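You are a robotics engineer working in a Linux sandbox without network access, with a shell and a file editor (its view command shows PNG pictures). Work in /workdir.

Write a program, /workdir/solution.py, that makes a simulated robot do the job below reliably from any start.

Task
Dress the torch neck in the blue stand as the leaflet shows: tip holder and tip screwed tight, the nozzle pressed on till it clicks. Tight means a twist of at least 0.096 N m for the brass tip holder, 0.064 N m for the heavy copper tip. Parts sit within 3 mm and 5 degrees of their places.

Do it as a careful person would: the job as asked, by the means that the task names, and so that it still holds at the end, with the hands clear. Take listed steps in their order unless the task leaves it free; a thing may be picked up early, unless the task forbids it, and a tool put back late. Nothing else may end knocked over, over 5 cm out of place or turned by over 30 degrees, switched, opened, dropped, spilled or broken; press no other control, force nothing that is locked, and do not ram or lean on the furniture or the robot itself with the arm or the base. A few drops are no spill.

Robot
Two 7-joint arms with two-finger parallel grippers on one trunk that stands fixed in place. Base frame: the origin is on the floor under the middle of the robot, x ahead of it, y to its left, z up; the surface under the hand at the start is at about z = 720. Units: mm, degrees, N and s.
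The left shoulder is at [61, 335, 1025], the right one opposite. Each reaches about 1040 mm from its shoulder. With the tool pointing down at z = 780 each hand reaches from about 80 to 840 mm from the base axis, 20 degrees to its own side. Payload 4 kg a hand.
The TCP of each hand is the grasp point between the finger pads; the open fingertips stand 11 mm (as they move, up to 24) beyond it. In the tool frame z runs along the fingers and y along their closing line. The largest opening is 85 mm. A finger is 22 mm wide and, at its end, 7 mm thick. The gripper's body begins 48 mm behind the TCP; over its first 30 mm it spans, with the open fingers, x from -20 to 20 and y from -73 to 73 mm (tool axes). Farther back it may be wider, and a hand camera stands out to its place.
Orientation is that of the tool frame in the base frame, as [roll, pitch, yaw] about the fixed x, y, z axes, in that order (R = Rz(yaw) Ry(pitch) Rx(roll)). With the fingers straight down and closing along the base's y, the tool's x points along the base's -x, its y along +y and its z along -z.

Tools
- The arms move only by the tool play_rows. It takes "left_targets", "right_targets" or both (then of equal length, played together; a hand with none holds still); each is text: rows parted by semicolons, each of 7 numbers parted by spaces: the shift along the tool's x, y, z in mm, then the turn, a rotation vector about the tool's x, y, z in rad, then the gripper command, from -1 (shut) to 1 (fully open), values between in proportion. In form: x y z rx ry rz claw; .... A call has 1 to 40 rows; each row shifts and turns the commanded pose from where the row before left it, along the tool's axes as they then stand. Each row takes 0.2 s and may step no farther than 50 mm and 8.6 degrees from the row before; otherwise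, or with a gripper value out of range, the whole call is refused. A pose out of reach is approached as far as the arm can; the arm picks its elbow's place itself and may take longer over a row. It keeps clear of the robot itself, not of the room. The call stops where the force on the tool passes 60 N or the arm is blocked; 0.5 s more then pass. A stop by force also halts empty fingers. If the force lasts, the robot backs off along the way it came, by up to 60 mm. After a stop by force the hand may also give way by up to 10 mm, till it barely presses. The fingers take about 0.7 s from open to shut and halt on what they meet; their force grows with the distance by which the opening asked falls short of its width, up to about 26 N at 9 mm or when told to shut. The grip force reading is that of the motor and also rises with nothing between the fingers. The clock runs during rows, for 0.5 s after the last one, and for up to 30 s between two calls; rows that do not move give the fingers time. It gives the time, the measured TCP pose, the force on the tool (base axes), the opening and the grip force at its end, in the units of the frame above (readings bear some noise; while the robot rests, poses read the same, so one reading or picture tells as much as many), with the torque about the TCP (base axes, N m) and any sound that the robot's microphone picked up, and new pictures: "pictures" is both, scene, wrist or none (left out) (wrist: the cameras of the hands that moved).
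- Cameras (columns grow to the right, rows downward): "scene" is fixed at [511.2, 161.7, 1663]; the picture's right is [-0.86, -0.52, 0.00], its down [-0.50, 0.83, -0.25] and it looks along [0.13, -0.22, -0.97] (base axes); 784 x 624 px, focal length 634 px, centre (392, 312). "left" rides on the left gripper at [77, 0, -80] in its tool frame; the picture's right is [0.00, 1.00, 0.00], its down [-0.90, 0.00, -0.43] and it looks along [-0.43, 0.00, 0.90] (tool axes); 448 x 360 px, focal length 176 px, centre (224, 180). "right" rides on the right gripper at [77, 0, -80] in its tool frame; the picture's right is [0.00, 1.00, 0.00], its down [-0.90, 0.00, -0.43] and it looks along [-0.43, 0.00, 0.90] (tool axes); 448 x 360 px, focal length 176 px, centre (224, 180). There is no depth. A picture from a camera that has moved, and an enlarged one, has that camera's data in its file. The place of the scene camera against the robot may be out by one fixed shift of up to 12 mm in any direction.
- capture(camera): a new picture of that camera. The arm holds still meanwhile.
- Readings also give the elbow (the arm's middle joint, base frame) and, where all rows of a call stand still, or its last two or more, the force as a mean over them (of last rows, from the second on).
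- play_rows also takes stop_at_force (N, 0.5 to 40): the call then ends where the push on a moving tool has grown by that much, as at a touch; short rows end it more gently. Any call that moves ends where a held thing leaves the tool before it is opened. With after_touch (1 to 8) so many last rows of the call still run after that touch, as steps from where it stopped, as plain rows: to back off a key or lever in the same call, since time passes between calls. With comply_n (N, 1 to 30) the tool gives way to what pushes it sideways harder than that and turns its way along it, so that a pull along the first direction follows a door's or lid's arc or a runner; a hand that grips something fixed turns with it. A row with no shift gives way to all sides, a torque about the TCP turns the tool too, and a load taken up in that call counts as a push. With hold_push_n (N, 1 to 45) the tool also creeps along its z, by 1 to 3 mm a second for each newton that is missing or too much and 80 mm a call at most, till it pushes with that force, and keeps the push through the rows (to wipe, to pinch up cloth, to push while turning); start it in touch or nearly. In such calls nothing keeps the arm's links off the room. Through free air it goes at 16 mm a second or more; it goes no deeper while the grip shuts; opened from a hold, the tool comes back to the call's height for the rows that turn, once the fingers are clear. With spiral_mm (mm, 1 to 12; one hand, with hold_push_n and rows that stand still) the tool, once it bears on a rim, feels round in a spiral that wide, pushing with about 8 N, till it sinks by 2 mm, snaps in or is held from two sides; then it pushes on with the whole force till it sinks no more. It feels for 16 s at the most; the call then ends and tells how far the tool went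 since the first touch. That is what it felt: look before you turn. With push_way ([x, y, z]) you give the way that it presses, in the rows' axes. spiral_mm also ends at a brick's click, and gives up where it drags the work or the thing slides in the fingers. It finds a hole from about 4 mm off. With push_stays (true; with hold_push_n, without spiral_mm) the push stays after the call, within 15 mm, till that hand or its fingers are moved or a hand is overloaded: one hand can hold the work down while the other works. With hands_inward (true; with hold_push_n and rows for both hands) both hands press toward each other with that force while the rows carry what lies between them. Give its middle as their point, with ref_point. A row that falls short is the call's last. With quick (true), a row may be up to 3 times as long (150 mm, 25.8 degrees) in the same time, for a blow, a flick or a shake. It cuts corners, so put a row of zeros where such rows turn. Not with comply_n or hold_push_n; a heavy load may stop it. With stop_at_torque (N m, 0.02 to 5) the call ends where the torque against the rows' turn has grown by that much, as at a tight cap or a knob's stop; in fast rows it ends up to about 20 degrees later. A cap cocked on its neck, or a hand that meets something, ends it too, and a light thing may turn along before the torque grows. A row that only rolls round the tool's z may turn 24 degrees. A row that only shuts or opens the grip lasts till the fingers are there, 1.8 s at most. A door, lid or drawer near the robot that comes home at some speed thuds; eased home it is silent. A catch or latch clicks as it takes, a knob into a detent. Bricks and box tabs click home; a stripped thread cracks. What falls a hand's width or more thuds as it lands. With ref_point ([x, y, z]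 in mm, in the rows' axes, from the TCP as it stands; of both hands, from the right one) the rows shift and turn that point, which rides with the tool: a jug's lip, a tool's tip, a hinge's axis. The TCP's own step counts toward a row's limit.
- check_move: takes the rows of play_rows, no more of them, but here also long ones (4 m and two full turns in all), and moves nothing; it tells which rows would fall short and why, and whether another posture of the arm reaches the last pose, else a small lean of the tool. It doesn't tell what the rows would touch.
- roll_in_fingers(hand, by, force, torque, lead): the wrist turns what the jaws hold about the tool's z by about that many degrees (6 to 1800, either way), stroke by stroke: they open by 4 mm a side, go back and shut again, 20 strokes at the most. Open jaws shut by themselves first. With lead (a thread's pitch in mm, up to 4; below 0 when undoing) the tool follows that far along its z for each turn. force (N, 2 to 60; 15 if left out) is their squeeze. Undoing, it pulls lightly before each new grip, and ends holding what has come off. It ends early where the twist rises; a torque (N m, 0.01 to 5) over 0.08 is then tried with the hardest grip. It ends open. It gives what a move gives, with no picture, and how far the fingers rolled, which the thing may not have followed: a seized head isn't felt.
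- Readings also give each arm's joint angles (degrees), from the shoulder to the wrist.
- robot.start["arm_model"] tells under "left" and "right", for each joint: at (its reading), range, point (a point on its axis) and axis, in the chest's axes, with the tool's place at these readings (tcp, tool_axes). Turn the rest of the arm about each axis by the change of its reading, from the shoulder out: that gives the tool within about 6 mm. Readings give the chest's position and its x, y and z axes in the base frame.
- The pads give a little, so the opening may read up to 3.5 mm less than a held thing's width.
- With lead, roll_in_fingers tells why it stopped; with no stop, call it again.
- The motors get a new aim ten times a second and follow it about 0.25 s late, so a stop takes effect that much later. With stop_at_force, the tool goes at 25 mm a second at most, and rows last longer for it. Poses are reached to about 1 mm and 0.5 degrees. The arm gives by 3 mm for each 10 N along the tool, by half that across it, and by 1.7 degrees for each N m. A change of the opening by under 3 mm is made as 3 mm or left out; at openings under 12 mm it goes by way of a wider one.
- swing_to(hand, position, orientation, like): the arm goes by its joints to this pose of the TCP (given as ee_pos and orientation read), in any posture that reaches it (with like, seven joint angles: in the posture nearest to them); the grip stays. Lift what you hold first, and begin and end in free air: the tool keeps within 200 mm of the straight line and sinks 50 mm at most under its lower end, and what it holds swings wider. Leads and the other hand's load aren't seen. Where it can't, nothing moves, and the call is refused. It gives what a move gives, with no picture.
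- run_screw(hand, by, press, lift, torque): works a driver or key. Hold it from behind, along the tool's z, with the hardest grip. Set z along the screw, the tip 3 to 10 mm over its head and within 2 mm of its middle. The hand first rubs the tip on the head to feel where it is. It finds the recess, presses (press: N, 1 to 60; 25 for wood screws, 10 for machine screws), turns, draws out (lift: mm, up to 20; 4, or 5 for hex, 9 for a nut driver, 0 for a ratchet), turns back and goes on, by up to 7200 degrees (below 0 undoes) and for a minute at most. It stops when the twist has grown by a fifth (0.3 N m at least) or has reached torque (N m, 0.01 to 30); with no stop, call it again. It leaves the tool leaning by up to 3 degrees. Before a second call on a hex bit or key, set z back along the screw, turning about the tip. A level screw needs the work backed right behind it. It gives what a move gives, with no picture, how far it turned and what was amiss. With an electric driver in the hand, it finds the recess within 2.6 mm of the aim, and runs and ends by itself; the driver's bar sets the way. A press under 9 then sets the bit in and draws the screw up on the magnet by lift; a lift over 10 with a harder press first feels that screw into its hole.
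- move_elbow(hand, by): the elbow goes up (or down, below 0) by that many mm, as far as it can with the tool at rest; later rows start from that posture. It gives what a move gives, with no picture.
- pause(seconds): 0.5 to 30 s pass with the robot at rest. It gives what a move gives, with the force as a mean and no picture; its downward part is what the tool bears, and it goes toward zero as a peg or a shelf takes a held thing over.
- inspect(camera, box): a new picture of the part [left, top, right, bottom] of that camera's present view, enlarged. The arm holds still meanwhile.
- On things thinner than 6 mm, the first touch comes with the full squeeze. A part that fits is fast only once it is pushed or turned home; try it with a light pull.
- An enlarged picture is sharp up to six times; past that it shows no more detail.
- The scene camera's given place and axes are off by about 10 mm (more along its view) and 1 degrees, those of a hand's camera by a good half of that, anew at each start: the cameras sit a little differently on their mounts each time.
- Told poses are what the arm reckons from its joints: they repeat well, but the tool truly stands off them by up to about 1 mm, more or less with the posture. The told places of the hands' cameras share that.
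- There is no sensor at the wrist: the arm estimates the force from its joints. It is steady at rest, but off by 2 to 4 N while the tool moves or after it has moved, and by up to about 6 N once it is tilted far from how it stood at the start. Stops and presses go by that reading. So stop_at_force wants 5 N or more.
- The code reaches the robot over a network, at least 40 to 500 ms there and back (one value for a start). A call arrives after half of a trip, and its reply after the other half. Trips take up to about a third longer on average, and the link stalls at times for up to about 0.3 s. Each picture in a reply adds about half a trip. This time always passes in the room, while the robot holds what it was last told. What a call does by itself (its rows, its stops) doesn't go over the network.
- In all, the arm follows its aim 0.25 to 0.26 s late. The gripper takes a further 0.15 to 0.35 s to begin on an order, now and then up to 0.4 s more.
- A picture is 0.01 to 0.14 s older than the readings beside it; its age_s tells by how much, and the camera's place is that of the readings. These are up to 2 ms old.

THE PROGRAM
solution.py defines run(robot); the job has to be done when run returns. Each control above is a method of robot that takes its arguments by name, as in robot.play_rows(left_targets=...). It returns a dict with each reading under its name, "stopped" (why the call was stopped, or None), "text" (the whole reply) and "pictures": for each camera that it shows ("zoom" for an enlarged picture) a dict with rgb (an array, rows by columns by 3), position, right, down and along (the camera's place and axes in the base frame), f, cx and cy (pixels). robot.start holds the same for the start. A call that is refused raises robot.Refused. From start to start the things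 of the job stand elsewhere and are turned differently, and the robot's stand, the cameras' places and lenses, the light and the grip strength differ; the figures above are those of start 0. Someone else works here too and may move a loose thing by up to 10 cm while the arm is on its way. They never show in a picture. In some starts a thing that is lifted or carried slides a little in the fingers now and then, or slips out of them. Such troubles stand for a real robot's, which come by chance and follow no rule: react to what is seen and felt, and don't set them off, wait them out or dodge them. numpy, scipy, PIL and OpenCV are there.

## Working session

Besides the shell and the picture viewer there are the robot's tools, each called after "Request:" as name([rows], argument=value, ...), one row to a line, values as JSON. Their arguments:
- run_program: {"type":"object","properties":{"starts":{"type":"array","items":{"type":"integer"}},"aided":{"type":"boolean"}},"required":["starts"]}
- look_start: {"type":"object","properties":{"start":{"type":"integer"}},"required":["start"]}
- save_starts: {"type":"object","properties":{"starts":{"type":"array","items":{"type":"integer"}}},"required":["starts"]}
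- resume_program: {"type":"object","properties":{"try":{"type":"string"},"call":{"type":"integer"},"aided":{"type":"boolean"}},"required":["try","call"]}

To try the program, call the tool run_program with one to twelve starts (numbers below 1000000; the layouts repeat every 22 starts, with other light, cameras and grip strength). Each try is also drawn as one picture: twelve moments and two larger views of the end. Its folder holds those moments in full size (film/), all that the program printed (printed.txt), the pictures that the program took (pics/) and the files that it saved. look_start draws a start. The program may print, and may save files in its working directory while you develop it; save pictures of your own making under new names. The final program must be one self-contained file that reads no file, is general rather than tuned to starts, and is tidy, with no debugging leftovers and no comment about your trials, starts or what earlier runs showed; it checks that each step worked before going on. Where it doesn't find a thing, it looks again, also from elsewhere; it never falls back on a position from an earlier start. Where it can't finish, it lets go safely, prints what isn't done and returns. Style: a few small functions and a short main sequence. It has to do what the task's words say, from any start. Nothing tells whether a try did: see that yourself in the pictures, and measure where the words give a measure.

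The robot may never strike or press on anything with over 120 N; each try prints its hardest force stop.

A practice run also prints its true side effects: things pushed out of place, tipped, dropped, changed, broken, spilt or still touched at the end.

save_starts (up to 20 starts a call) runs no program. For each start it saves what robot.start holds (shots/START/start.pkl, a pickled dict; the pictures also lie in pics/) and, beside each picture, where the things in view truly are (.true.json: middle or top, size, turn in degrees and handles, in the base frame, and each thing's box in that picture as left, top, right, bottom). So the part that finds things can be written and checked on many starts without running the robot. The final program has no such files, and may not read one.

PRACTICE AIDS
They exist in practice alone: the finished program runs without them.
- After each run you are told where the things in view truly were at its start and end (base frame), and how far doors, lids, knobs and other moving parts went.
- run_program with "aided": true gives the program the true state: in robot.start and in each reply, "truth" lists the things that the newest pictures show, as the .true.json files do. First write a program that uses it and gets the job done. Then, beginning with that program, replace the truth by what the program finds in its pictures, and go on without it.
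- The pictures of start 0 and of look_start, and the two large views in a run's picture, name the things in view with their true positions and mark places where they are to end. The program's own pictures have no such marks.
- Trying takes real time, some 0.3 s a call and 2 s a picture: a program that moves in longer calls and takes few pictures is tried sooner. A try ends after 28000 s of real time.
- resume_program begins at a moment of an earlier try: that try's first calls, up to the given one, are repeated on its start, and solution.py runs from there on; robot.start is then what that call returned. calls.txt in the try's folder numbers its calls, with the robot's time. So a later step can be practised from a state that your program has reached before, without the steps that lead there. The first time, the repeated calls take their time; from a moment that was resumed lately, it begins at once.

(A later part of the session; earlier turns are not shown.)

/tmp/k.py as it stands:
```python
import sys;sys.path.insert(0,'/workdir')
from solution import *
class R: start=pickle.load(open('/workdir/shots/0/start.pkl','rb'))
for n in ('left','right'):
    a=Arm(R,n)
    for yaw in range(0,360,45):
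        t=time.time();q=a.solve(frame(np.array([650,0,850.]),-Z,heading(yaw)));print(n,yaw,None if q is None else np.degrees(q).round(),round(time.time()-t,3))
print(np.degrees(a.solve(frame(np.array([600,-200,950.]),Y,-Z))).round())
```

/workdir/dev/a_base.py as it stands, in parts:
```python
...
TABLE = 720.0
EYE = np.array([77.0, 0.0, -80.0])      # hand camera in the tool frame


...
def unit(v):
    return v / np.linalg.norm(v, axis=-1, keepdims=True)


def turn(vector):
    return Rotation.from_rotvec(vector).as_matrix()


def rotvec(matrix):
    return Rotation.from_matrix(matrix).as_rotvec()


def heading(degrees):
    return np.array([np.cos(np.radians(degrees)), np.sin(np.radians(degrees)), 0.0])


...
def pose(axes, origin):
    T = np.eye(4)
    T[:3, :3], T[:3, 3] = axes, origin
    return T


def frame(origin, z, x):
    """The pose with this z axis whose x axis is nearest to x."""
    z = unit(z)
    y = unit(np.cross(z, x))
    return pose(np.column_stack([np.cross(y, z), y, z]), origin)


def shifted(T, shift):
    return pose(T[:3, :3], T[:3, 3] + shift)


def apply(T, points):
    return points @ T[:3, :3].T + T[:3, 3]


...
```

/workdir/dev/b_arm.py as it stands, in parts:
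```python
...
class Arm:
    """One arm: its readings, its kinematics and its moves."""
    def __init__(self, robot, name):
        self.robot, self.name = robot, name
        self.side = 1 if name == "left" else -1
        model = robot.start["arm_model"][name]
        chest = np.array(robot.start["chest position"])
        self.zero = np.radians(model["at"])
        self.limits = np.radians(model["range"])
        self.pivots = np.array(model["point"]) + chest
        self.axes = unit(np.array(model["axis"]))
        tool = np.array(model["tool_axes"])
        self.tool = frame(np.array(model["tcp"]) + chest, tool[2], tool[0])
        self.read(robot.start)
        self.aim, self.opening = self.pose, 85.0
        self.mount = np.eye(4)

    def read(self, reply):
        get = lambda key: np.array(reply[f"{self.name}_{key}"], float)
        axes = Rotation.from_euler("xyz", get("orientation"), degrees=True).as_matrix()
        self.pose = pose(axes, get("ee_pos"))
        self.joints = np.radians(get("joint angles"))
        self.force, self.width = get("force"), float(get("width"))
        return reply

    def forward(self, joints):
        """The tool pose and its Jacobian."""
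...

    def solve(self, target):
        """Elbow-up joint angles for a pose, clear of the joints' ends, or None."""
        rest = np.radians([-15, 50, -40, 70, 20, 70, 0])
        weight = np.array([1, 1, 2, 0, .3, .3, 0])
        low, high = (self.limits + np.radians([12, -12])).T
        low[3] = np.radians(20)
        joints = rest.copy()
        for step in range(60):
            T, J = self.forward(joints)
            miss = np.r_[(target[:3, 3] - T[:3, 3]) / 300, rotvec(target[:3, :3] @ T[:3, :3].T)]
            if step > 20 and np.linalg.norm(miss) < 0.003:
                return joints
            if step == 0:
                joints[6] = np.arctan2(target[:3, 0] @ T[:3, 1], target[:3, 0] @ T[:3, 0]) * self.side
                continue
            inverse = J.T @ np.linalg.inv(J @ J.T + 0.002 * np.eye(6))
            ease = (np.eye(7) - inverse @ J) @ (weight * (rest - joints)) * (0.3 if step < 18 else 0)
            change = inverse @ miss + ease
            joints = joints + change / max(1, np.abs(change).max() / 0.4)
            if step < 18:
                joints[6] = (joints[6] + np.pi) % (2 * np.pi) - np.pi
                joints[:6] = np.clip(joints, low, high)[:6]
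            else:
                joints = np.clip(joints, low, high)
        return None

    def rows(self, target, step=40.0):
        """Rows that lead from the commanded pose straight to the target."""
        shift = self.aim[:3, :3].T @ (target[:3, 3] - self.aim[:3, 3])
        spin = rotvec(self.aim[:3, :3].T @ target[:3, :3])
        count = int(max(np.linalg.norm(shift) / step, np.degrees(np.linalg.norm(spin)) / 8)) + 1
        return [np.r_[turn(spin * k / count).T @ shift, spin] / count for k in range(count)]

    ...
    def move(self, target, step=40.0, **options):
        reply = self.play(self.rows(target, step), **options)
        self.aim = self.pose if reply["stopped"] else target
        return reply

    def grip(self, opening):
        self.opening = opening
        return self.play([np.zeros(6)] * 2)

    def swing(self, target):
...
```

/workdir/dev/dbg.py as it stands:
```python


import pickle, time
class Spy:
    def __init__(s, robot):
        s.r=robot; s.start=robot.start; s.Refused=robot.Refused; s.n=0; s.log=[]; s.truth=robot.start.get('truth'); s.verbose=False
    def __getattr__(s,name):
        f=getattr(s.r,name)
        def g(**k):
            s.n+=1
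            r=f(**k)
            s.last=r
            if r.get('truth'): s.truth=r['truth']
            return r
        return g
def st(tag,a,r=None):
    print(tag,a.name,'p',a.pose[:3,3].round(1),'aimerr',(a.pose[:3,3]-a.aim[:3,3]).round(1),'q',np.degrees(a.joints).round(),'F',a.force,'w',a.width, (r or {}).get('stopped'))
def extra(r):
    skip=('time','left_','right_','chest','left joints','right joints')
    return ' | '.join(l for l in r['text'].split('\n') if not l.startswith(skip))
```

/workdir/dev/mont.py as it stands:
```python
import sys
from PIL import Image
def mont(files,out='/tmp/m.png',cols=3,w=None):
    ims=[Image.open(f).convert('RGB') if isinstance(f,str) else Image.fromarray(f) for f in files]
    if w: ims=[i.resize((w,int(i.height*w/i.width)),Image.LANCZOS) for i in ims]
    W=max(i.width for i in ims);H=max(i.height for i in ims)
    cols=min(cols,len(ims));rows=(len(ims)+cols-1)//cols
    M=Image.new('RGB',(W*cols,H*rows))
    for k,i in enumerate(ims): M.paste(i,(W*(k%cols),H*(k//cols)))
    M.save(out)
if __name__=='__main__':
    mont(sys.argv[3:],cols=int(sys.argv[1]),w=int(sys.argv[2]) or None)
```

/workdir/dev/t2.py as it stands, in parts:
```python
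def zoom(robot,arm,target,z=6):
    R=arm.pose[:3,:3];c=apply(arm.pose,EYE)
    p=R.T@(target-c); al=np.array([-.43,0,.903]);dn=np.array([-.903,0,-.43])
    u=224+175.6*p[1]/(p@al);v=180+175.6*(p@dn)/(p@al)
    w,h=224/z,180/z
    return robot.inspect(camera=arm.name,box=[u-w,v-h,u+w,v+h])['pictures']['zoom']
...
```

View /tmp/m.png

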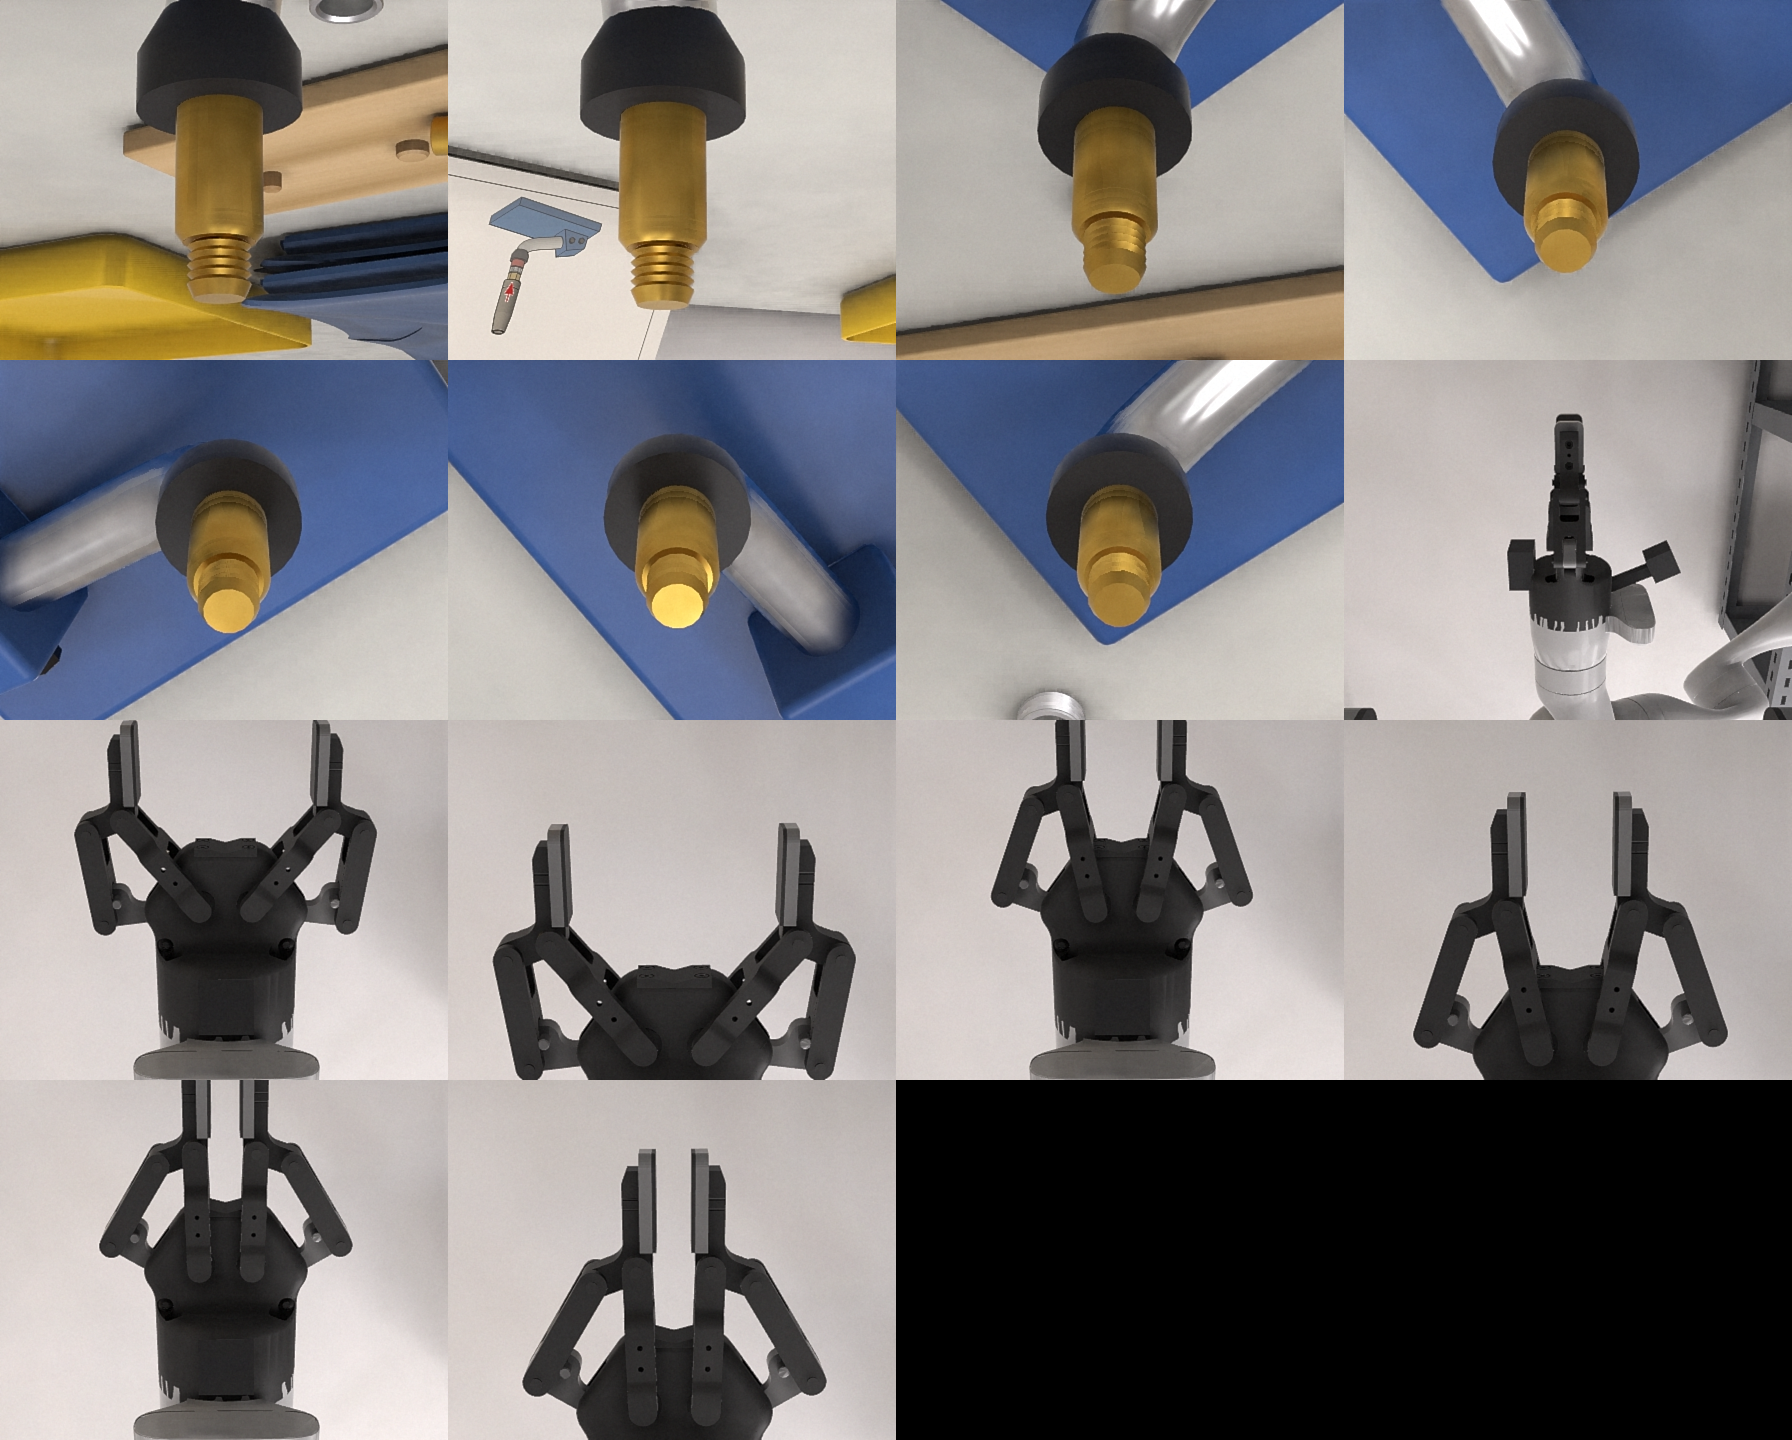

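```bash
cd /workdir; cat > dev/c_fit.py <<'E'


# ---------------------------------------------------------------- shapes and their edges

class Shape:
    """A turned part: its outline and bore as (height, radius), the circles that show as edges, a hexagon at its foot."""

    def __init__(self, outline, rims, bore=((0, 0),), hexagon=0.0):
        self.outline, self.bore = np.array(outline, float), np.array(bore, float)
        self.rims, self.hexagon = rims, hexagon
        self.low, self.high = self.outline[[0, -1], 0]
        self.radius = self.outline[:, 1].max()

    def contains(self, points, margin=0.0):
        x, y, z = np.moveaxis(points, -1, 0)
        radius = np.hypot(x, y)
        if self.hexagon:
            flats = radius * np.cos((np.arctan2(y, x) + np.pi / 6) % (np.pi / 3) - np.pi / 6)
            radius = np.where(z < self.hexagon, flats, radius)
        return ((z > self.low - margin) & (z < self.high + margin) & (radius < np.interp(z, *self.outline.T) + margin)
                & (radius >= np.interp(z, *self.bore.T) - margin))

    def edges(self, eye, spacing):
        """Points on the edges that an eye (in the part's frame) can see, and their directions."""
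        points, tangents = [], []

        def line(a, b):
            count = max(int(np.linalg.norm(b - a) / spacing), 1)
            points.append(a + (b - a) * ((np.arange(count) + 0.5) / count)[:, None])
            tangents.append(np.tile(unit(b - a), (count, 1)))

        for z, r in self.rims:
            t = np.linspace(0, 2 * np.pi, int(2 * np.pi * r / spacing), endpoint=False)
            points.append(np.column_stack([r * np.cos(t), r * np.sin(t), np.full_like(t, z)]))
            tangents.append(np.column_stack([-np.sin(t), np.cos(t), 0 * t]))
        for (z0, r0), (z1, r1) in zip(self.outline, self.outline[1:]):
            if z1 - z0 < 1.5 or (self.hexagon and z1 <= self.hexagon):
                continue
            ratio = (r0 + (r1 - r0) / (z1 - z0) * (eye[2] - z0)) / max(np.hypot(*eye[:2]), 1e-6)
            for sign in (-1, 1) if abs(ratio) < 1 else ():
                out = heading(np.degrees(np.arctan2(eye[1], eye[0]) + sign * np.arccos(ratio)))
                line(out * r0 + Z * z0, out * r1 + Z * z1)
        for k in range(6 if self.hexagon else 0):
            a, b = (heading(60 * k + d) * self.outline[0, 1] / np.cos(np.pi / 6) for d in (30, 90))
            line(a, b), line(a + Z * self.hexagon, b + Z * self.hexagon), line(a, a + Z * self.hexagon)
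        points, tangents = np.vstack(points), np.vstack(tangents)
        rays = unit(eye - points)
        seen = ~self.contains(points[:, None] + rays[:, None] * np.geomspace(0.5, 60, 28)[:, None], -0.12).any(1)
        seen &= np.abs((rays * tangents).sum(1)) < 0.95
        return points[seen], tangents[seen]


class View:
    """A picture with its camera; the camera's pose follows the arm's present idea of its mount."""

    def __init__(self, picture, arm):
        self.arm, self.rgb = arm, np.ascontiguousarray(picture["rgb"], np.uint8)
        self.told = frame(np.array(picture["position"], float), np.array(picture["along"]), np.array(picture["right"]))
        self.f, self.centre = picture["f"], np.array([picture["cx"], picture["cy"]]) - 0.5
        self.size = np.array(self.rgb.shape[1::-1])
        image = cv2.GaussianBlur(np.log(self.rgb.astype(np.float32) + 25), (0, 0), 0.9)
        self.slopes = np.dstack([cv2.Sobel(image, -1, 1, 0) / 8, cv2.Sobel(image, -1, 0, 1) / 8])
        self.grain = float(np.median(np.linalg.norm(self.slopes, axis=2))) + 0.002

    @property
    def camera(self):
        return self.told @ self.arm.mount

    def project(self, points):
        local = apply(np.linalg.inv(self.camera), points)
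        return local[..., :2] / local[..., 2:] * self.f + self.centre

    def rays(self, pixels):
        local = np.concatenate([(pixels - self.centre) / self.f, np.ones(pixels.shape[:-1] + (1,))], -1)
        return unit(local @ self.camera[:3, :3].T)

    def scale(self, point):
        """Pixels to the millimetre at a point."""
        return self.f / ((point - self.camera[:3, 3]) @ self.camera[:3, 2])

    def strength(self, pixels, normals):
        """How clearly an edge with these normals shows at these pixels (points by samples), from 0 to 1."""
        slopes = sample(self.slopes[..., :3], pixels), sample(self.slopes[..., 3:], pixels)
        nx, ny = normals[:, None, :1], normals[:, None, 1:]
        over = ((slopes[0] * nx + slopes[1] * ny) ** 2).sum(-1)
        along = ((slopes[1] * nx - slopes[0] * ny) ** 2).sum(-1)
        clean = np.sqrt(np.maximum(over - 3 * along, 0))
        return clean / (clean + 5 * self.grain)

    def outline(self, shape, T, spacing=0.8):
        """The part's edges in this picture: points, their directions, pixels and normals."""
        points, tangents = shape.edges(apply(np.linalg.inv(T), self.camera[:3, 3]), spacing)
        points, tangents = apply(T, points), tangents @ T[:3, :3].T
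        pixels = self.project(points)
        normals = unit(self.project(points + 0.1 * tangents) - pixels)[:, ::-1] * [1, -1]
        return points, tangents, pixels, normals


def sample(image, pixels):
    pixels = np.ascontiguousarray(pixels, np.float32)
    return cv2.remap(np.ascontiguousarray(image), pixels, None, cv2.INTER_LINEAR, borderMode=cv2.BORDER_CONSTANT)


def best_shift(view, shape, T, reach):
    """The shift in pixels, by up to reach mm, that lays the part's edges best on the picture's."""
    _, _, pixels, normals = view.outline(shape, T, 2.0)
    scale = view.scale(T[:3, 3])
    steps = np.arange(-reach * scale, reach * scale + 1, max(1.5, reach * scale / 35))
    shifts = np.stack(np.meshgrid(steps, steps), -1).reshape(-1, 2)
    return shifts[view.strength(pixels[:, None] + shifts, normals).mean(0).argmax()]


def edge_planes(view, shape, T, reach, shift=0.0):
    """For each edge point the plane, through the camera, in which the picture shows that edge; and a weight."""
    points, tangents, pixels, normals = view.outline(shape, T)
    pixels = pixels + shift
    steps = np.linspace(-1, 1, 25) * max(reach * view.scale(T[:3, 3]), 2.0)
    strength = view.strength(pixels[:, None] + normals[:, None] * steps[:, None], normals)
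    peaks = (strength[:, 1:-1] >= strength[:, :-2]) & (strength[:, 1:-1] > strength[:, 2:])
    best = (strength[:, 1:-1] * peaks * (1 - 0.7 * np.linspace(-1, 1, 25)[1:-1] ** 2)).argmax(1) + 1
    rows = np.arange(len(best))
    before, top, after = (strength[rows, best + k] for k in (-1, 0, 1))
    offset = steps[best] + np.clip((after - before) / (4 * top - 2 * before - 2 * after + 1e-9), -1, 1) * (steps[1] - steps[0])
    planes = unit(np.cross(view.rays(pixels + normals * offset[:, None]), tangents))
    inside = ((pixels > 1) & (pixels < view.size - 2)).all(1)
    return points[inside], planes[inside], (top * peaks[rows, best - 1])[inside]


def fit(views, shape, T, search=0.0, reaches=(1.5, 1.0, 0.7, 0.5, 0.35, 0.3), slack=(30, 30, 30, 1, 1, 1), mount=None):
    """Moves the pose T until the part's edges lie on the pictures' edges; gives the pose and the share of edges met.

    slack is how far the pose is likely to be off (mm and rad, base axes). With mount, an arm's camera mount is found too.
    """
    first = T
    shifts = [best_shift(view, shape, T, search) if search else 0.0 for view in views]
    for reach in reaches:
        matches = [edge_planes(view, shape, T, reach, shift) for view, shift in zip(views, shifts)]
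        shifts, start = [0.0] * len(views), T
        for spread in (5.0 if search else reach, reach, reach / 2):
            rows, misses, weights = [], [], []
            for view, (points, planes, weight) in zip(views, matches):
                points, camera = apply(T @ np.linalg.inv(start), points), view.camera
                arms = points - camera[:3, 3]
                own = -np.hstack([planes @ camera[:3, :3], np.cross(arms, planes) @ camera[:3, :3]])
                rows.append(np.hstack([planes, np.cross(points - T[:3, 3], planes), own * (view.arm is mount)]))
                misses.append((planes * arms).sum(1))
                weights.append(weight)
            J, miss, weight = np.vstack(rows), np.concatenate(misses), np.concatenate(weights)
            trust = weight / (1 + (miss / spread) ** 2) ** 2
            prior = 0.25 / np.r_[slack, 5, 5, 5, 0.012, 0.012, 0.012] ** 2
            off = np.r_[T[:3, 3] - first[:3, 3], rotvec(T[:3, :3] @ first[:3, :3].T), np.zeros(6)]
            if mount:
                off[6:] = np.r_[mount.mount[:3, 3], rotvec(mount.mount[:3, :3])]
            change = -np.linalg.solve(J.T @ (J * trust[:, None]) + np.diag(prior), J.T @ (trust * miss) + prior * off)
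            T = pose(turn(change[3:6]) @ T[:3, :3], T[:3, 3] + change[:3])
            if mount:
                mount.mount = mount.mount @ pose(turn(change[9:]), change[6:9])
                matches = [(p, n @ (view.camera[:3, :3] @ turn(-change[9:]) @ view.camera[:3, :3].T), w)
                           if view.arm is mount else (p, n, w) for view, (p, n, w) in zip(views, matches)]
        search = 0.0
    return T, float(np.sum(np.minimum(weight / 0.45, 1) * (np.abs(miss) < 0.3)) / max(len(miss), 1))
E
cat > dev/ov.py <<'E'
import json,glob,sys,pickle,time
sys.path.insert(0,'/workdir/dev')
from mont import mont
from PIL import Image
import numpy as np, cv2
class FA:
    def __init__(s): s.mount=np.eye(4)
def load(f):
    p=json.load(open(f.replace('.png','.json')));p['rgb']=np.array(Image.open(f).convert('RGB'));return p
def draw(view,items,k=2):
    im=cv2.resize(view.rgb,None,fx=k,fy=k,interpolation=cv2.INTER_CUBIC)
    for shape,T in items:
        for p in view.outline(shape,T,0.8)[2]:
            cv2.circle(im,tuple(np.round(((p+.5)*k-.5)*16).astype(int)),16,(0,255,0),-1,cv2.LINE_AA,4)
    return im
E
cat > /tmp/f1.py <<'E'
exec(open('dev/a_base.py').read()+open('dev/c_fit.py').read()+open('dev/ov.py').read())
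arm=FA()
views=[View(load(f),arm) for f in sorted(glob.glob('runs/005_start0/pics/*zoom.png'))[:7]]
def mk(p):
    rc,hc,rs,hs,rt,rtop,ht,hch=p
    return Shape([(-hc,rc),(0,rc),(0.01,rs),(hs,rs),(hs+1.4,rt),(ht-hch,rt),(ht,rtop)],[(0,rc),(0,rs),(ht,rtop),(ht-hch,rt)])
p=np.array([12.5,7,6.6,23,4.9,3.7,34,2.])
T=pose(np.eye(3),np.array([615,-71,795.])+heading(36)*30)
t=time.time()
T,q=fit(views,mk(p),T,search=9,mount=arm);print(T.round(3),q,arm.mount[:3,3],np.degrees(rotvec(arm.mount[:3,:3])),time.time()-t)
def shapefit(views,mk,p,T,arm,n=6,**kw):
    def cost(p,T):
        c=0;m=0
        for v in views:
            P,N,W=edge_planes(v,mk(p),T,0.6);e=(N*(P-v.camera[:3,3])).sum(1)
            c+=(W*np.exp(-(e/.25)**2)).sum();m+=len(W)
        return c/m
    for it in range(n):
        for i in range(len(p)):
            ds=np.array([-.6,-.3,-.1,0,.1,.3,.6])*(1 if it<3 else .3)
            cs=[cost(p+np.eye(len(p))[i]*d,T) for d in ds];p[i]+=ds[np.argmax(cs)]
        T,q=fit(views,mk(p),T,mount=arm,reaches=(.7,.5,.3),**kw)
        print(p.round(2),round(q,3),T[:3,3].round(2),T[:3,2].round(4),arm.mount[:3,3].round(2) if arm else '')
    return p,T
if __name__=='__main__':
    p,T=shapefit(views,mk,p,T,arm,8)
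    print(np.degrees(rotvec(arm.mount[:3,:3])))
    mont([draw(v,[(mk(p),T)])[:,200:700] for v in views[:4]],cols=4)
E
python3 /tmp/f1.py
```

```text
[[ 9.85000e-01  1.70000e-01 -1.60000e-02  6.40353e+02]
 [-1.70000e-01  9.85000e-01  1.50000e-02 -5.47430e+01]
 [ 1.80000e-02 -1.20000e-02  1.00000e+00  7.98790e+02]
 [ 0.00000e+00  0.00000e+00  0.00000e+00  1.00000e+00]] 0.4871882607337575 [ 0.8716554   2.07403138 -5.04168912] [ 1.10574825 -0.38506292  0.33647501] 0.47230958938598633
[13.1  6.9  6.7 23.3  4.9  3.8 33.9  2.1] 0.528 [640.3  -54.75 798.67] [-0.0126  0.0151  0.9998] [ 0.93  1.16 -5.63]
[13.1  7.5  6.8 23.3  4.9  3.9 33.8  2.1] 0.406 [640.27 -54.72 798.45] [-0.0124  0.014   0.9998] [ 1.02  1.17 -5.87]
[13.2  7.5  6.8 23.3  4.9  4.  33.7  2.2] 0.62 [640.23 -54.71 798.18] [-0.01    0.0136  0.9999] [ 1.26  0.7  -5.98]
[13.23  7.68  6.89 23.27  4.93  3.97 33.61  2.29] 0.625 [640.1  -54.67 798.05] [-0.0068  0.0128  0.9999] [ 1.34  0.87 -6.15]
[13.41  7.5   6.98 23.3   4.93  3.97 33.58  2.29] 0.679 [639.9  -54.54 797.74] [-4.0e-04  9.8e-03  1.0e+00] [ 1.65  1.75 -6.02]
[13.5   7.32  7.07 23.27  4.93  3.97 33.49  2.29] 0.763 [639.93 -54.34 796.79] [-8.0e-04  3.3e-03  1.0e+00] [ 1.6   2.02 -5.65]
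[13.59  7.23  7.1  23.27  4.96  3.97 33.31  2.32] 0.611 [639.99 -54.32 795.92] [-0.0026  0.0024  1.    ] [ 1.39 -0.05 -6.64]
[13.68  7.32  7.13 23.45  4.99  4.   33.22  2.5 ] 0.798 [639.98 -54.32 795.36] [-0.0013  0.0025  1.    ] [ 1.42 -1.05 -7.8 ]
[ 0.79794111 -0.55995865  0.62291027]
```

View /tmp/m.png

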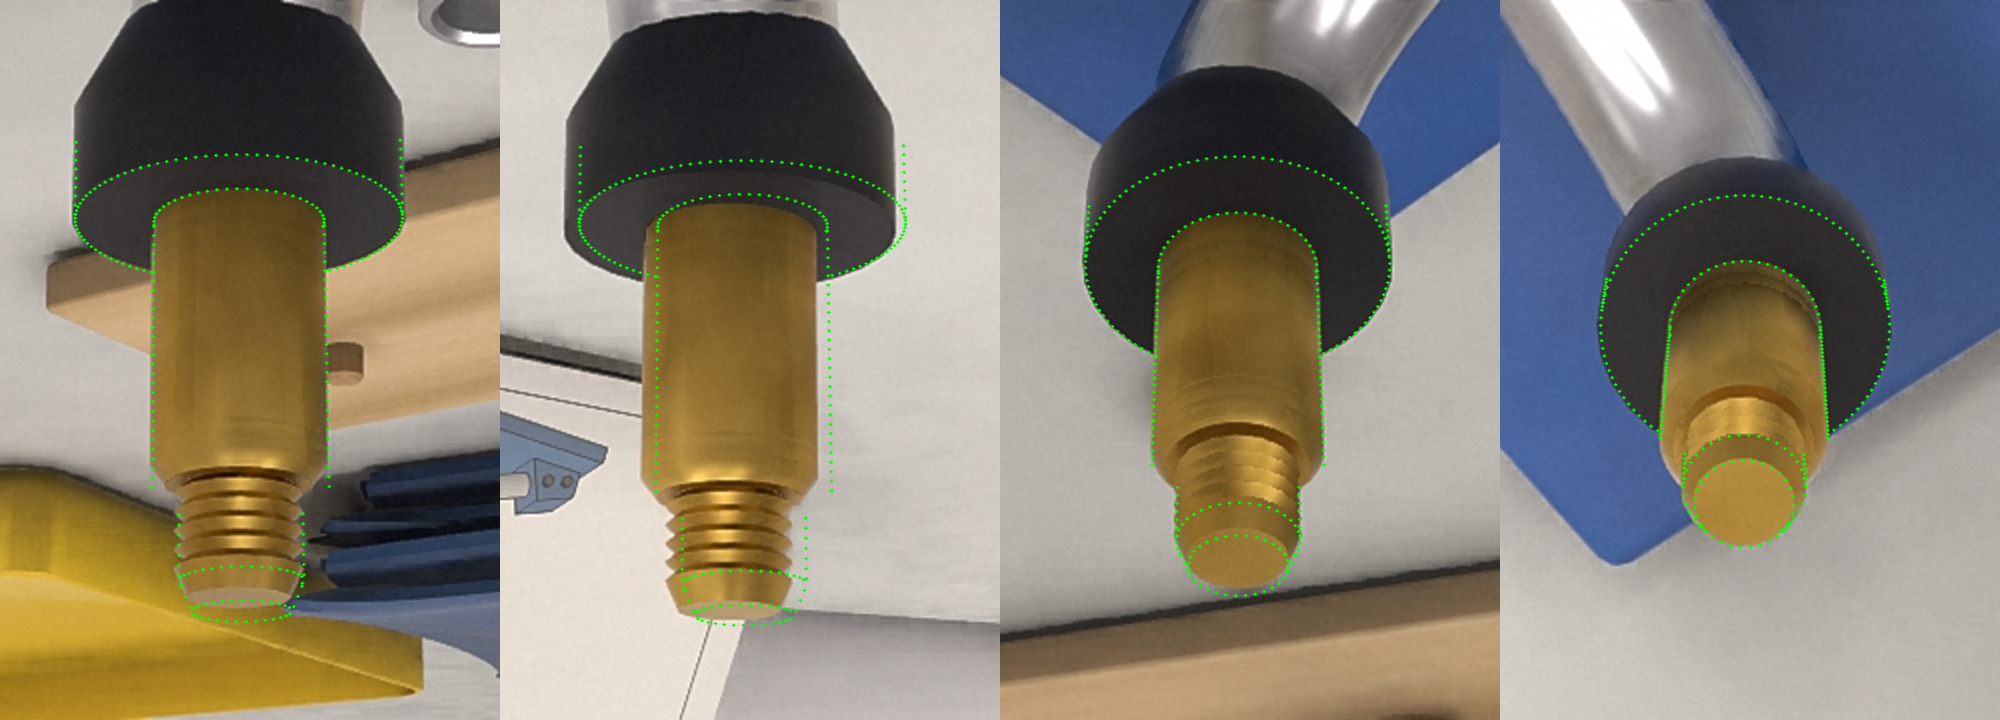

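```bash
cd /workdir; python3 - <<'E'
s=open('dev/b_arm.py').read()
a=s.index('    def solve(');b=s.index('    def rows(')
s=s[:a]+'''    def descend(self, target, joints, stretch, easing=0):
        """Joint angles for a pose, found from the given ones and clear of the joints' ends, or None."""
        rest, weight = joints.copy(), np.array([1, 1, 2, 0, .2, .2, 0])
        low, high = (self.limits + np.radians([10, -10])).T
        low[3] = np.radians(stretch)
        for step in range(easing + 25):
            T, J = self.forward(joints)
            miss = np.r_[(target[:3, 3] - T[:3, 3]) / 300, rotvec(target[:3, :3] @ T[:3, :3].T)]
            if step >= easing and np.linalg.norm(miss) < 0.002:
                return joints
            inverse = J.T @ np.linalg.inv(J @ J.T + 0.0005 * np.eye(6))
            change = inverse @ miss + (np.eye(7) - inverse @ J) @ (weight * (rest - joints)) * 0.3 * (step < easing)
            joints = joints + change / max(1, np.abs(change).max() / 0.4)
            roll = (joints[6] + np.pi) % (2 * np.pi) - np.pi
            joints = np.clip(joints, low, high)
            if step < easing:
                joints[6] = roll
        return None

    def spare_reach(self, target):
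        return ARM - np.linalg.norm(apply(target, -HAND * Z) - self.pivots[1])

    def solve(self, target, stretch=18):
        """An elbow-up posture for a pose, or None."""
        if self.spare_reach(target) < 0:
            return None
        for swivel, wrist in ((-40, 70), (-70, 70), (-10, 70), (-40, -50)):
            joints = np.radians([-15, 50, swivel, 70, 20, wrist, 0])
            T = self.forward(joints)[0]
            joints[6] = np.arctan2(target[:3, 0] @ T[:3, 1], target[:3, 0] @ T[:3, 0]) * self.side
            joints = self.descend(target, joints, stretch, easing=15)
            if joints is not None:
                return joints
        return None

'''+s[b:]
s=s.replace('''        return reply

    def forward''','''        return reply

    def forward''')
s+='''
    def look(self, target, half):
        """An enlarged picture that shows about half mm to each side of the target."""
        camera = self.pose @ CAMERA @ self.mount
        local = apply(np.linalg.inv(camera), target)
        lens = self.robot.start["pictures"][self.name]
        size = np.array(lens["rgb"].shape[1::-1])
        reach = size * np.clip(half * lens["f"] / local[2] / size[1], 1 / 12, 1 / 2)
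        middle = np.clip(local[:2] / local[2] * lens["f"] + [lens["cx"], lens["cy"]], reach, size - reach)
        reply = self.robot.inspect(camera=self.name, box=[*map(float, middle - reach), *map(float, middle + reach)])
        return View(reply["pictures"]["zoom"], self)
'''
open('dev/b_arm.py','w').write(s)
s=open('dev/a_base.py').read()
s=s.replace('''EYE = np.array([77.0, 0.0, -80.0])      # hand camera in the tool frame
''','''ARM, HAND = 735.0, 309.5                # shoulder to wrist, stretched; wrist to TCP
CAMERA = np.array([[0, -0.9025, -0.4307, 77], [1, 0, 0, 0], [0, -0.4307, 0.9025, -80], [0, 0, 0, 1]])
EYE = CAMERA[:3, 3]
''')
open('dev/a_base.py','w').write(s)
E
cat > dev/t3.py <<'E'
def leaning(out, lean, side=0):
    return unit(-Z+out*np.tan(np.radians(lean))+np.cross(Z,out)*np.tan(np.radians(side)))
def run(robot):
    robot=Spy(robot)
    L,R=Arm(robot,'left'),Arm(robot,'right')
    log={'survey':[],'left':[],'right':[],'fingers':[]}
    def keep(key,v,extra=None): log[key].append(dict(rgb=v.rgb,position=v.told[:3,3],right=v.told[:3,0],along=v.told[:3,2],f=v.f,cx=v.centre[0]+.5,cy=v.centre[1]+.5,hand=v.arm.name,tool=v.arm.pose,q=v.arm.joints,w=v.arm.width,extra=extra))
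    def at(cam):
        T=frame(np.zeros(3),leaning(X,15),X);return shifted(T,cam-T[:3,:3]@EYE)
    for a in (L,R): a.swing(at(np.array([640,340*a.side,1100.])))
    truth={}
    for a in (L,R):
        for y in (340,110):
            a.move(at(np.array([640,y*a.side,1100.])))
            for x in (590,800):
                keep('survey',a.look(np.array([x,y*a.side,730.]),125))
            keep('survey',a.look(np.array([690,y*a.side,730.]),500))
            truth.update({t['name']:t for t in robot.truth})
        a.move(at(np.array([500,450*a.side,1100.])))
    log['truth']=truth
    s=truth['blue torch neck stand'];stud=np.array([*s['centre'][:2],812])+heading(s['yaw'])*30
    if CAL:
      for a in (L,R):
        out=unit((stud-a.pivots[1])*[1,1,0])
        for lean,side,spin,p in [(0,0,0,(0,0,85)),(0,0,90,(0,0,85)),(0,0,180,(0,0,85)),(0,0,270,(0,0,85)),(0,0,0,(70,70,150)),(0,0,90,(70,-70,110)),(0,0,0,(0,0,200)),(0,0,0,(80,0,85)),
              (35,0,0,(0,0,85)),(15,25,0,(0,0,85)),(15,-25,0,(0,0,85)),(35,0,90,(40,0,100))]:
            for base in (5,15,25,35,45):
                T=frame(np.zeros(3),leaning(out,base),out)
                if a.spare_reach(shifted(T,stud-T[:3,:3]@[0,0,85]))>45: break
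            T=frame(np.zeros(3),leaning(out,min(base+lean,65),side),out)@pose(turn(Z*np.radians(spin)),np.zeros(3))
            T=shifted(T,stud-T[:3,:3]@p)
            try: a.swing(T)
            except Exception as e: print(lean,side,spin,p,e);continue
            robot.pause(seconds=.5)
            keep(a.name,a.look(stud,30),(lean,side,spin,p))
        a.swing(at(np.array([500,450*a.side,1100.])))
        for o in (40,14):
            a.grip(o);a.read(robot.pause(seconds=.5))
            keep('fingers',a.look(apply(a.pose,np.array([5,0,5.])),32))
    pickle.dump(log,open('log.pkl','wb'))
CAL=True
E
cat dev/a_base.py dev/b_arm.py dev/c_fit.py dev/dbg.py dev/t3.py > solution.py; python3 /tmp/k.py
```

```text
left 0 [ 18.  66. -40.  40.  37.  82. -43.] 0.004
left 45 [ 18.  66. -40.  40.  37.  82. -88.] 0.003
left 90 [  18.   66.  -40.   40.   37.   82. -133.] 0.003
left 135 [  18.   66.  -40.   40.   37.   82. -178.] 0.003
left 180 [ 18.  66. -40.  40.  37.  82. 137.] 0.003
left 225 [ 18.  66. -40.  40.  37.  82.  92.] 0.003
left 270 [ 18.  66. -40.  40.  37.  82.  47.] 0.003
left 315 [ 18.  66. -40.  40.  37.  82.   2.] 0.003
right 0 [ 18.  66. -40.  40.  37.  82. -43.] 0.003
right 45 [ 18.  66. -40.  40.  37.  82.   2.] 0.003
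right 90 [ 18.  66. -40.  40.  37.  82.  47.] 0.003
right 135 [ 18.  66. -40.  40.  37.  82.  92.] 0.003
right 180 [ 18.  66. -40.  40.  37.  82. 137.] 0.003
right 225 [  18.   66.  -40.   40.   37.   82. -178.] 0.003
right 270 [  18.   66.  -40.   40.   37.   82. -133.] 0.003
right 315 [ 18.  66. -40.  40.  37.  82. -88.] 0.003
[-37.  72. -38.  77. -49.  78. -47.]
```

Request:
run_program(starts=[0,8,11], aided=true)

```text
start 0: the program ran to its end; ended at 224 s after 106 calls; force stops 0; side effects: none; picture: runs/006_start0/film.png
truly, at the start (base frame, mm): blue torch neck stand middle [615.0, -71.0, 774.0], turned 36.0 degrees; red neck insulator middle [572.0, 68.0, 726.0], turned -129.0 degrees; steel nozzle spring middle [660.0, 49.0, 725.0], turned -152.0 degrees; white gas diffuser middle [590.0, -386.0, 728.0], turned 157.0 degrees; brass tip holder middle [650.0, 135.0, 740.0], turned -5.0 degrees; heavy copper tip middle [519.0, -343.0, 726.0], turned -24.0 degrees; conical nozzle middle [667.0, -236.0, 745.0], turned -145.0 degrees; small spares board middle [665.0, -284.0, 734.0], turned -83.0 degrees; small parts board middle [680.0, 155.0, 729.0], turned -86.0 degrees
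truly, at the end (base frame, mm): blue torch neck stand middle [615.0, -71.0, 774.0], turned 36.0 degrees; red neck insulator middle [572.0, 68.0, 726.0], turned -129.0 degrees; steel nozzle spring middle [660.0, 49.0, 725.0], turned -152.0 degrees; white gas diffuser middle [590.0, -386.0, 728.0], turned 157.0 degrees; brass tip holder middle [650.0, 135.0, 740.0], turned -5.0 degrees; heavy copper tip middle [519.0, -343.0, 726.0], turned -24.0 degrees; conical nozzle middle [667.0, -236.0, 745.0], turned -145.0 degrees; folded blue t-shirt middle [677.0, 417.0, 749.0], turned -89.0 degrees; blue work t-shirt middle [682.0, -542.0, 768.0], its own corners (two of the hem, then the upper outer ends) [[674.0, -448.0, 728.0], [701.0, -553.0, 726.0], [553.0, -462.0, 736.0], [742.0, -473.0, 725.0]], the middle of its top edge [650.0, -653.0, 729.0], 12% lying open; folded blue t-shirt middle [682.0, 422.0, 729.0], turned -91.0 degrees; grey laundry tray middle [660.0, -550.0, 750.0], turned 180.0 degrees; small spares board middle [665.0, -284.0, 734.0], turned -83.0 degrees

start 8: the program ran to its end; ended at 190 s after 106 calls; force stops 0; side effects: pressed on rack with the arm or base; picture: runs/006_start8/film.png
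truly, at the start (base frame, mm): blue torch neck stand middle [734.0, 58.0, 774.0], turned -98.0 degrees; red neck insulator middle [568.0, 216.0, 738.0], turned -65.0 degrees; steel nozzle spring middle [517.0, 212.0, 731.0], turned 49.0 degrees; white gas diffuser middle [631.0, -282.0, 728.0], turned -180.0 degrees; brass tip holder middle [582.0, 288.0, 740.0], turned -161.0 degrees; heavy copper tip middle [727.0, -133.0, 726.0], turned -162.0 degrees; conical nozzle middle [640.0, -132.0, 739.0], turned 140.0 degrees; small spares board middle [655.0, -215.0, 734.0], turned -90.0 degrees; small parts board middle [590.0, 254.0, 729.0], turned -103.0 degrees; folded blue t-shirt middle [677.0, 517.0, 749.0], turned -89.0 degrees; folded blue t-shirt middle [682.0, 522.0, 729.0], turned -91.0 degrees; blue work t-shirt middle [682.0, -442.0, 768.0], its own corners (two of the hem, then the upper outer ends) [[674.0, -348.0, 728.0], [701.0, -453.0, 726.0], [553.0, -362.0, 736.0], [742.0, -373.0, 725.0]], the middle of its top edge [650.0, -553.0, 729.0], 12% lying open
truly, at the end (base frame, mm): blue torch neck stand middle [734.0, 58.0, 774.0], turned -98.0 degrees; red neck insulator middle [568.0, 216.0, 738.0], turned -65.0 degrees; steel nozzle spring middle [517.0, 212.0, 731.0], turned 49.0 degrees; white gas diffuser middle [631.0, -282.0, 728.0], turned -180.0 degrees; brass tip holder middle [582.0, 288.0, 740.0], turned -161.0 degrees; heavy copper tip middle [727.0, -133.0, 726.0], turned -162.0 degrees; conical nozzle middle [640.0, -132.0, 739.0], turned 140.0 degrees; blue work t-shirt middle [682.0, -442.0, 768.0], its own corners (two of the hem, then the upper outer ends) [[674.0, -348.0, 728.0], [701.0, -453.0, 726.0], [553.0, -362.0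, 736.0], [742.0, -373.0, 725.0]], the middle of its top edge [650.0, -553.0, 729.0], 12% lying open; grey laundry tray middle [660.0, -450.0, 750.0], turned 180.0 degrees; small spares board middle [655.0, -215.0, 734.0], turned -90.0 degrees

start 11: the program ran to its end; ended at 210 s after 106 calls; force stops 0; side effects: none; picture: runs/006_start11/film.png
truly, at the start (base frame, mm): blue torch neck stand middle [727.0, -126.0, 774.0], turned -29.0 degrees; red neck insulator middle [620.0, 195.0, 726.0], turned -102.0 degrees; steel nozzle spring middle [645.0, 157.0, 725.0], turned -6.0 degrees; white gas diffuser middle [767.0, -293.0, 740.0], turned 10.0 degrees; brass tip holder middle [771.0, 106.0, 728.0], turned -161.0 degrees; heavy copper tip middle [535.0, -230.0, 726.0], turned 170.0 degrees; conical nozzle middle [716.0, -415.0, 733.0], turned -93.0 degrees; small parts board middle [649.0, 55.0, 729.0], turned -95.0 degrees; folded blue t-shirt middle [676.0, 418.0, 749.0], turned -89.0 degrees; folded blue t-shirt middle [682.0, 422.0, 729.0], turned -91.0 degrees; blue work t-shirt middle [683.0, -542.0, 768.0], its own corners (two of the hem, then the upper outer ends) [[674.0, -448.0, 728.0], [702.0, -552.0, 726.0], [554.0, -461.0, 736.0], [742.0, -473.0, 725.0]], the middle of its top edge [650.0, -652.0, 729.0], 12% lying open; grey laundry tray middle [660.0, -550.0, 750.0], turned 180.0 degrees
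truly, at the end (base frame, mm): blue torch neck stand middle [727.0, -126.0, 774.0], turned -29.0 degrees; red neck insulator middle [620.0, 195.0, 726.0], turned -102.0 degrees; steel nozzle spring middle [645.0, 157.0, 725.0], turned -6.0 degrees; white gas diffuser middle [767.0, -293.0, 740.0], turned 10.0 degrees; brass tip holder middle [771.0, 106.0, 728.0], turned -161.0 degrees; heavy copper tip middle [535.0, -230.0, 726.0], turned 170.0 degrees; conical nozzle middle [716.0, -415.0, 733.0], turned -93.0 degrees; folded blue t-shirt middle [676.0, 418.0, 749.0], turned -89.0 degrees; folded blue t-shirt middle [682.0, 422.0, 729.0], turned -91.0 degrees; blue work t-shirt middle [683.0, -542.0, 768.0], its own corners (two of the hem, then the upper outer ends) [[674.0, -448.0, 728.0], [702.0, -552.0, 726.0], [554.0, -461.0, 736.0], [742.0, -473.0, 725.0]], the middle of its top edge [650.0, -652.0, 729.0], 12% lying open; small parts board middle [649.0, 55.0, 729.0], turned -95.0 degrees; grey laundry tray middle [660.0, -550.0, 750.0], turned 180.0 degrees; small spares board middle [691.0, -323.0, 734.0], turned -73.0 degrees; yellow tray middle [985.0, 350.0, 735.0], turned -180.0 degrees
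```

```bash
cd /workdir; cat runs/006_start8/printed.txt; ls runs/006_start8/film; cat > /tmp/a.py <<'E'
import pickle,numpy as np
log=pickle.load(open('runs/006_start8/log.pkl','rb'))
for k in ('survey','left','fingers'):
  for p in log[k]:
    if p['hand']=='left': print(k,p['tool'][:3,3].round(),np.degrees(p['q']).round(),p['extra'])
E
python3 /tmp/a.py; python3 dev/mont.py 3 600 shots/8/pics/000_left.png shots/5/pics/000_left.png shots/11/pics/000_right.png $(ls runs/006_start8/film/* | sed -n '2p;4p;6p')
```

```text
00_0s.png
01_18s.png
02_35s.png
03_48s.png
04_61s.png
05_74s.png
06_93s.png
07_116s.png
08_131s.png
09_146s.png
10_178s.png
11_190s.png
survey [ 463.  289. 1047.] [131. -50.  73.  96.  50.  95. 115.] None
survey [ 463.  289. 1047.] [131. -50.  73.  96.  50.  95. 115.] None
survey [ 463.  289. 1047.] [131. -50.  73.  96.  50.  95. 115.] None
survey [ 460.  309. 1046.] [128. -50.  72.  97.  50.  96. 117.] None
survey [ 460.  309. 1046.] [128. -50.  72.  97.  50.  96. 117.] None
survey [ 460.  309. 1046.] [128. -50.  72.  97.  50.  96. 117.] None
left [ 457.  294. 1060.] [129. -53.  66.  97.  52.  98. 104.] (0, 0, 0, (0, 0, 85))
left [ 454.  289. 1080.] [130. -53.  62.  95.  52. 101.  99.] (0, 0, 90, (0, 0, 85))
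left [ 454.  283. 1094.] [130. -53.  59.  94.  52. 101.  98.] (0, 0, 180, (0, 0, 85))
left [ 453.  278. 1115.] [130. -53.  55.  94.  53. 103.  90.] (0, 0, 270, (0, 0, 85))
left [ 449.  273. 1136.] [130. -54.  51.  93.  54. 104.  85.] (0, 0, 0, (70, 70, 150))
left [ 449.  269. 1156.] [130. -54.  47.  92.  56. 106.  81.] (0, 0, 90, (70, -70, 110))
left [ 440.  265. 1178.] [131. -54.  42.  92.  56. 107.  78.] (0, 0, 0, (0, 0, 200))
left [ 432.  255. 1195.] [131. -53.  39.  91.  56. 107.  73.] (0, 0, 0, (80, 0, 85))
left [ 418.  242. 1209.] [131. -53.  35.  92.  56. 107.  70.] (35, 0, 0, (0, 0, 85))
left [ 408.  238. 1227.] [132. -52.  32.  91.  56. 108.  64.] (15, 25, 0, (0, 0, 85))
left [ 400.  231. 1244.] [132. -51.  29.  91.  57. 109.  60.] (15, -25, 0, (0, 0, 85))
left [ 394.  220. 1256.] [133. -51.  27.  91.  57. 108.  58.] (35, 0, 90, (40, 0, 100))
fingers [ 385.  222. 1263.] [132. -51.  25.  91.  57. 109.  56.] None
fingers [ 385.  222. 1263.] [132. -51.  25.  91.  57. 109.  56.] None
```

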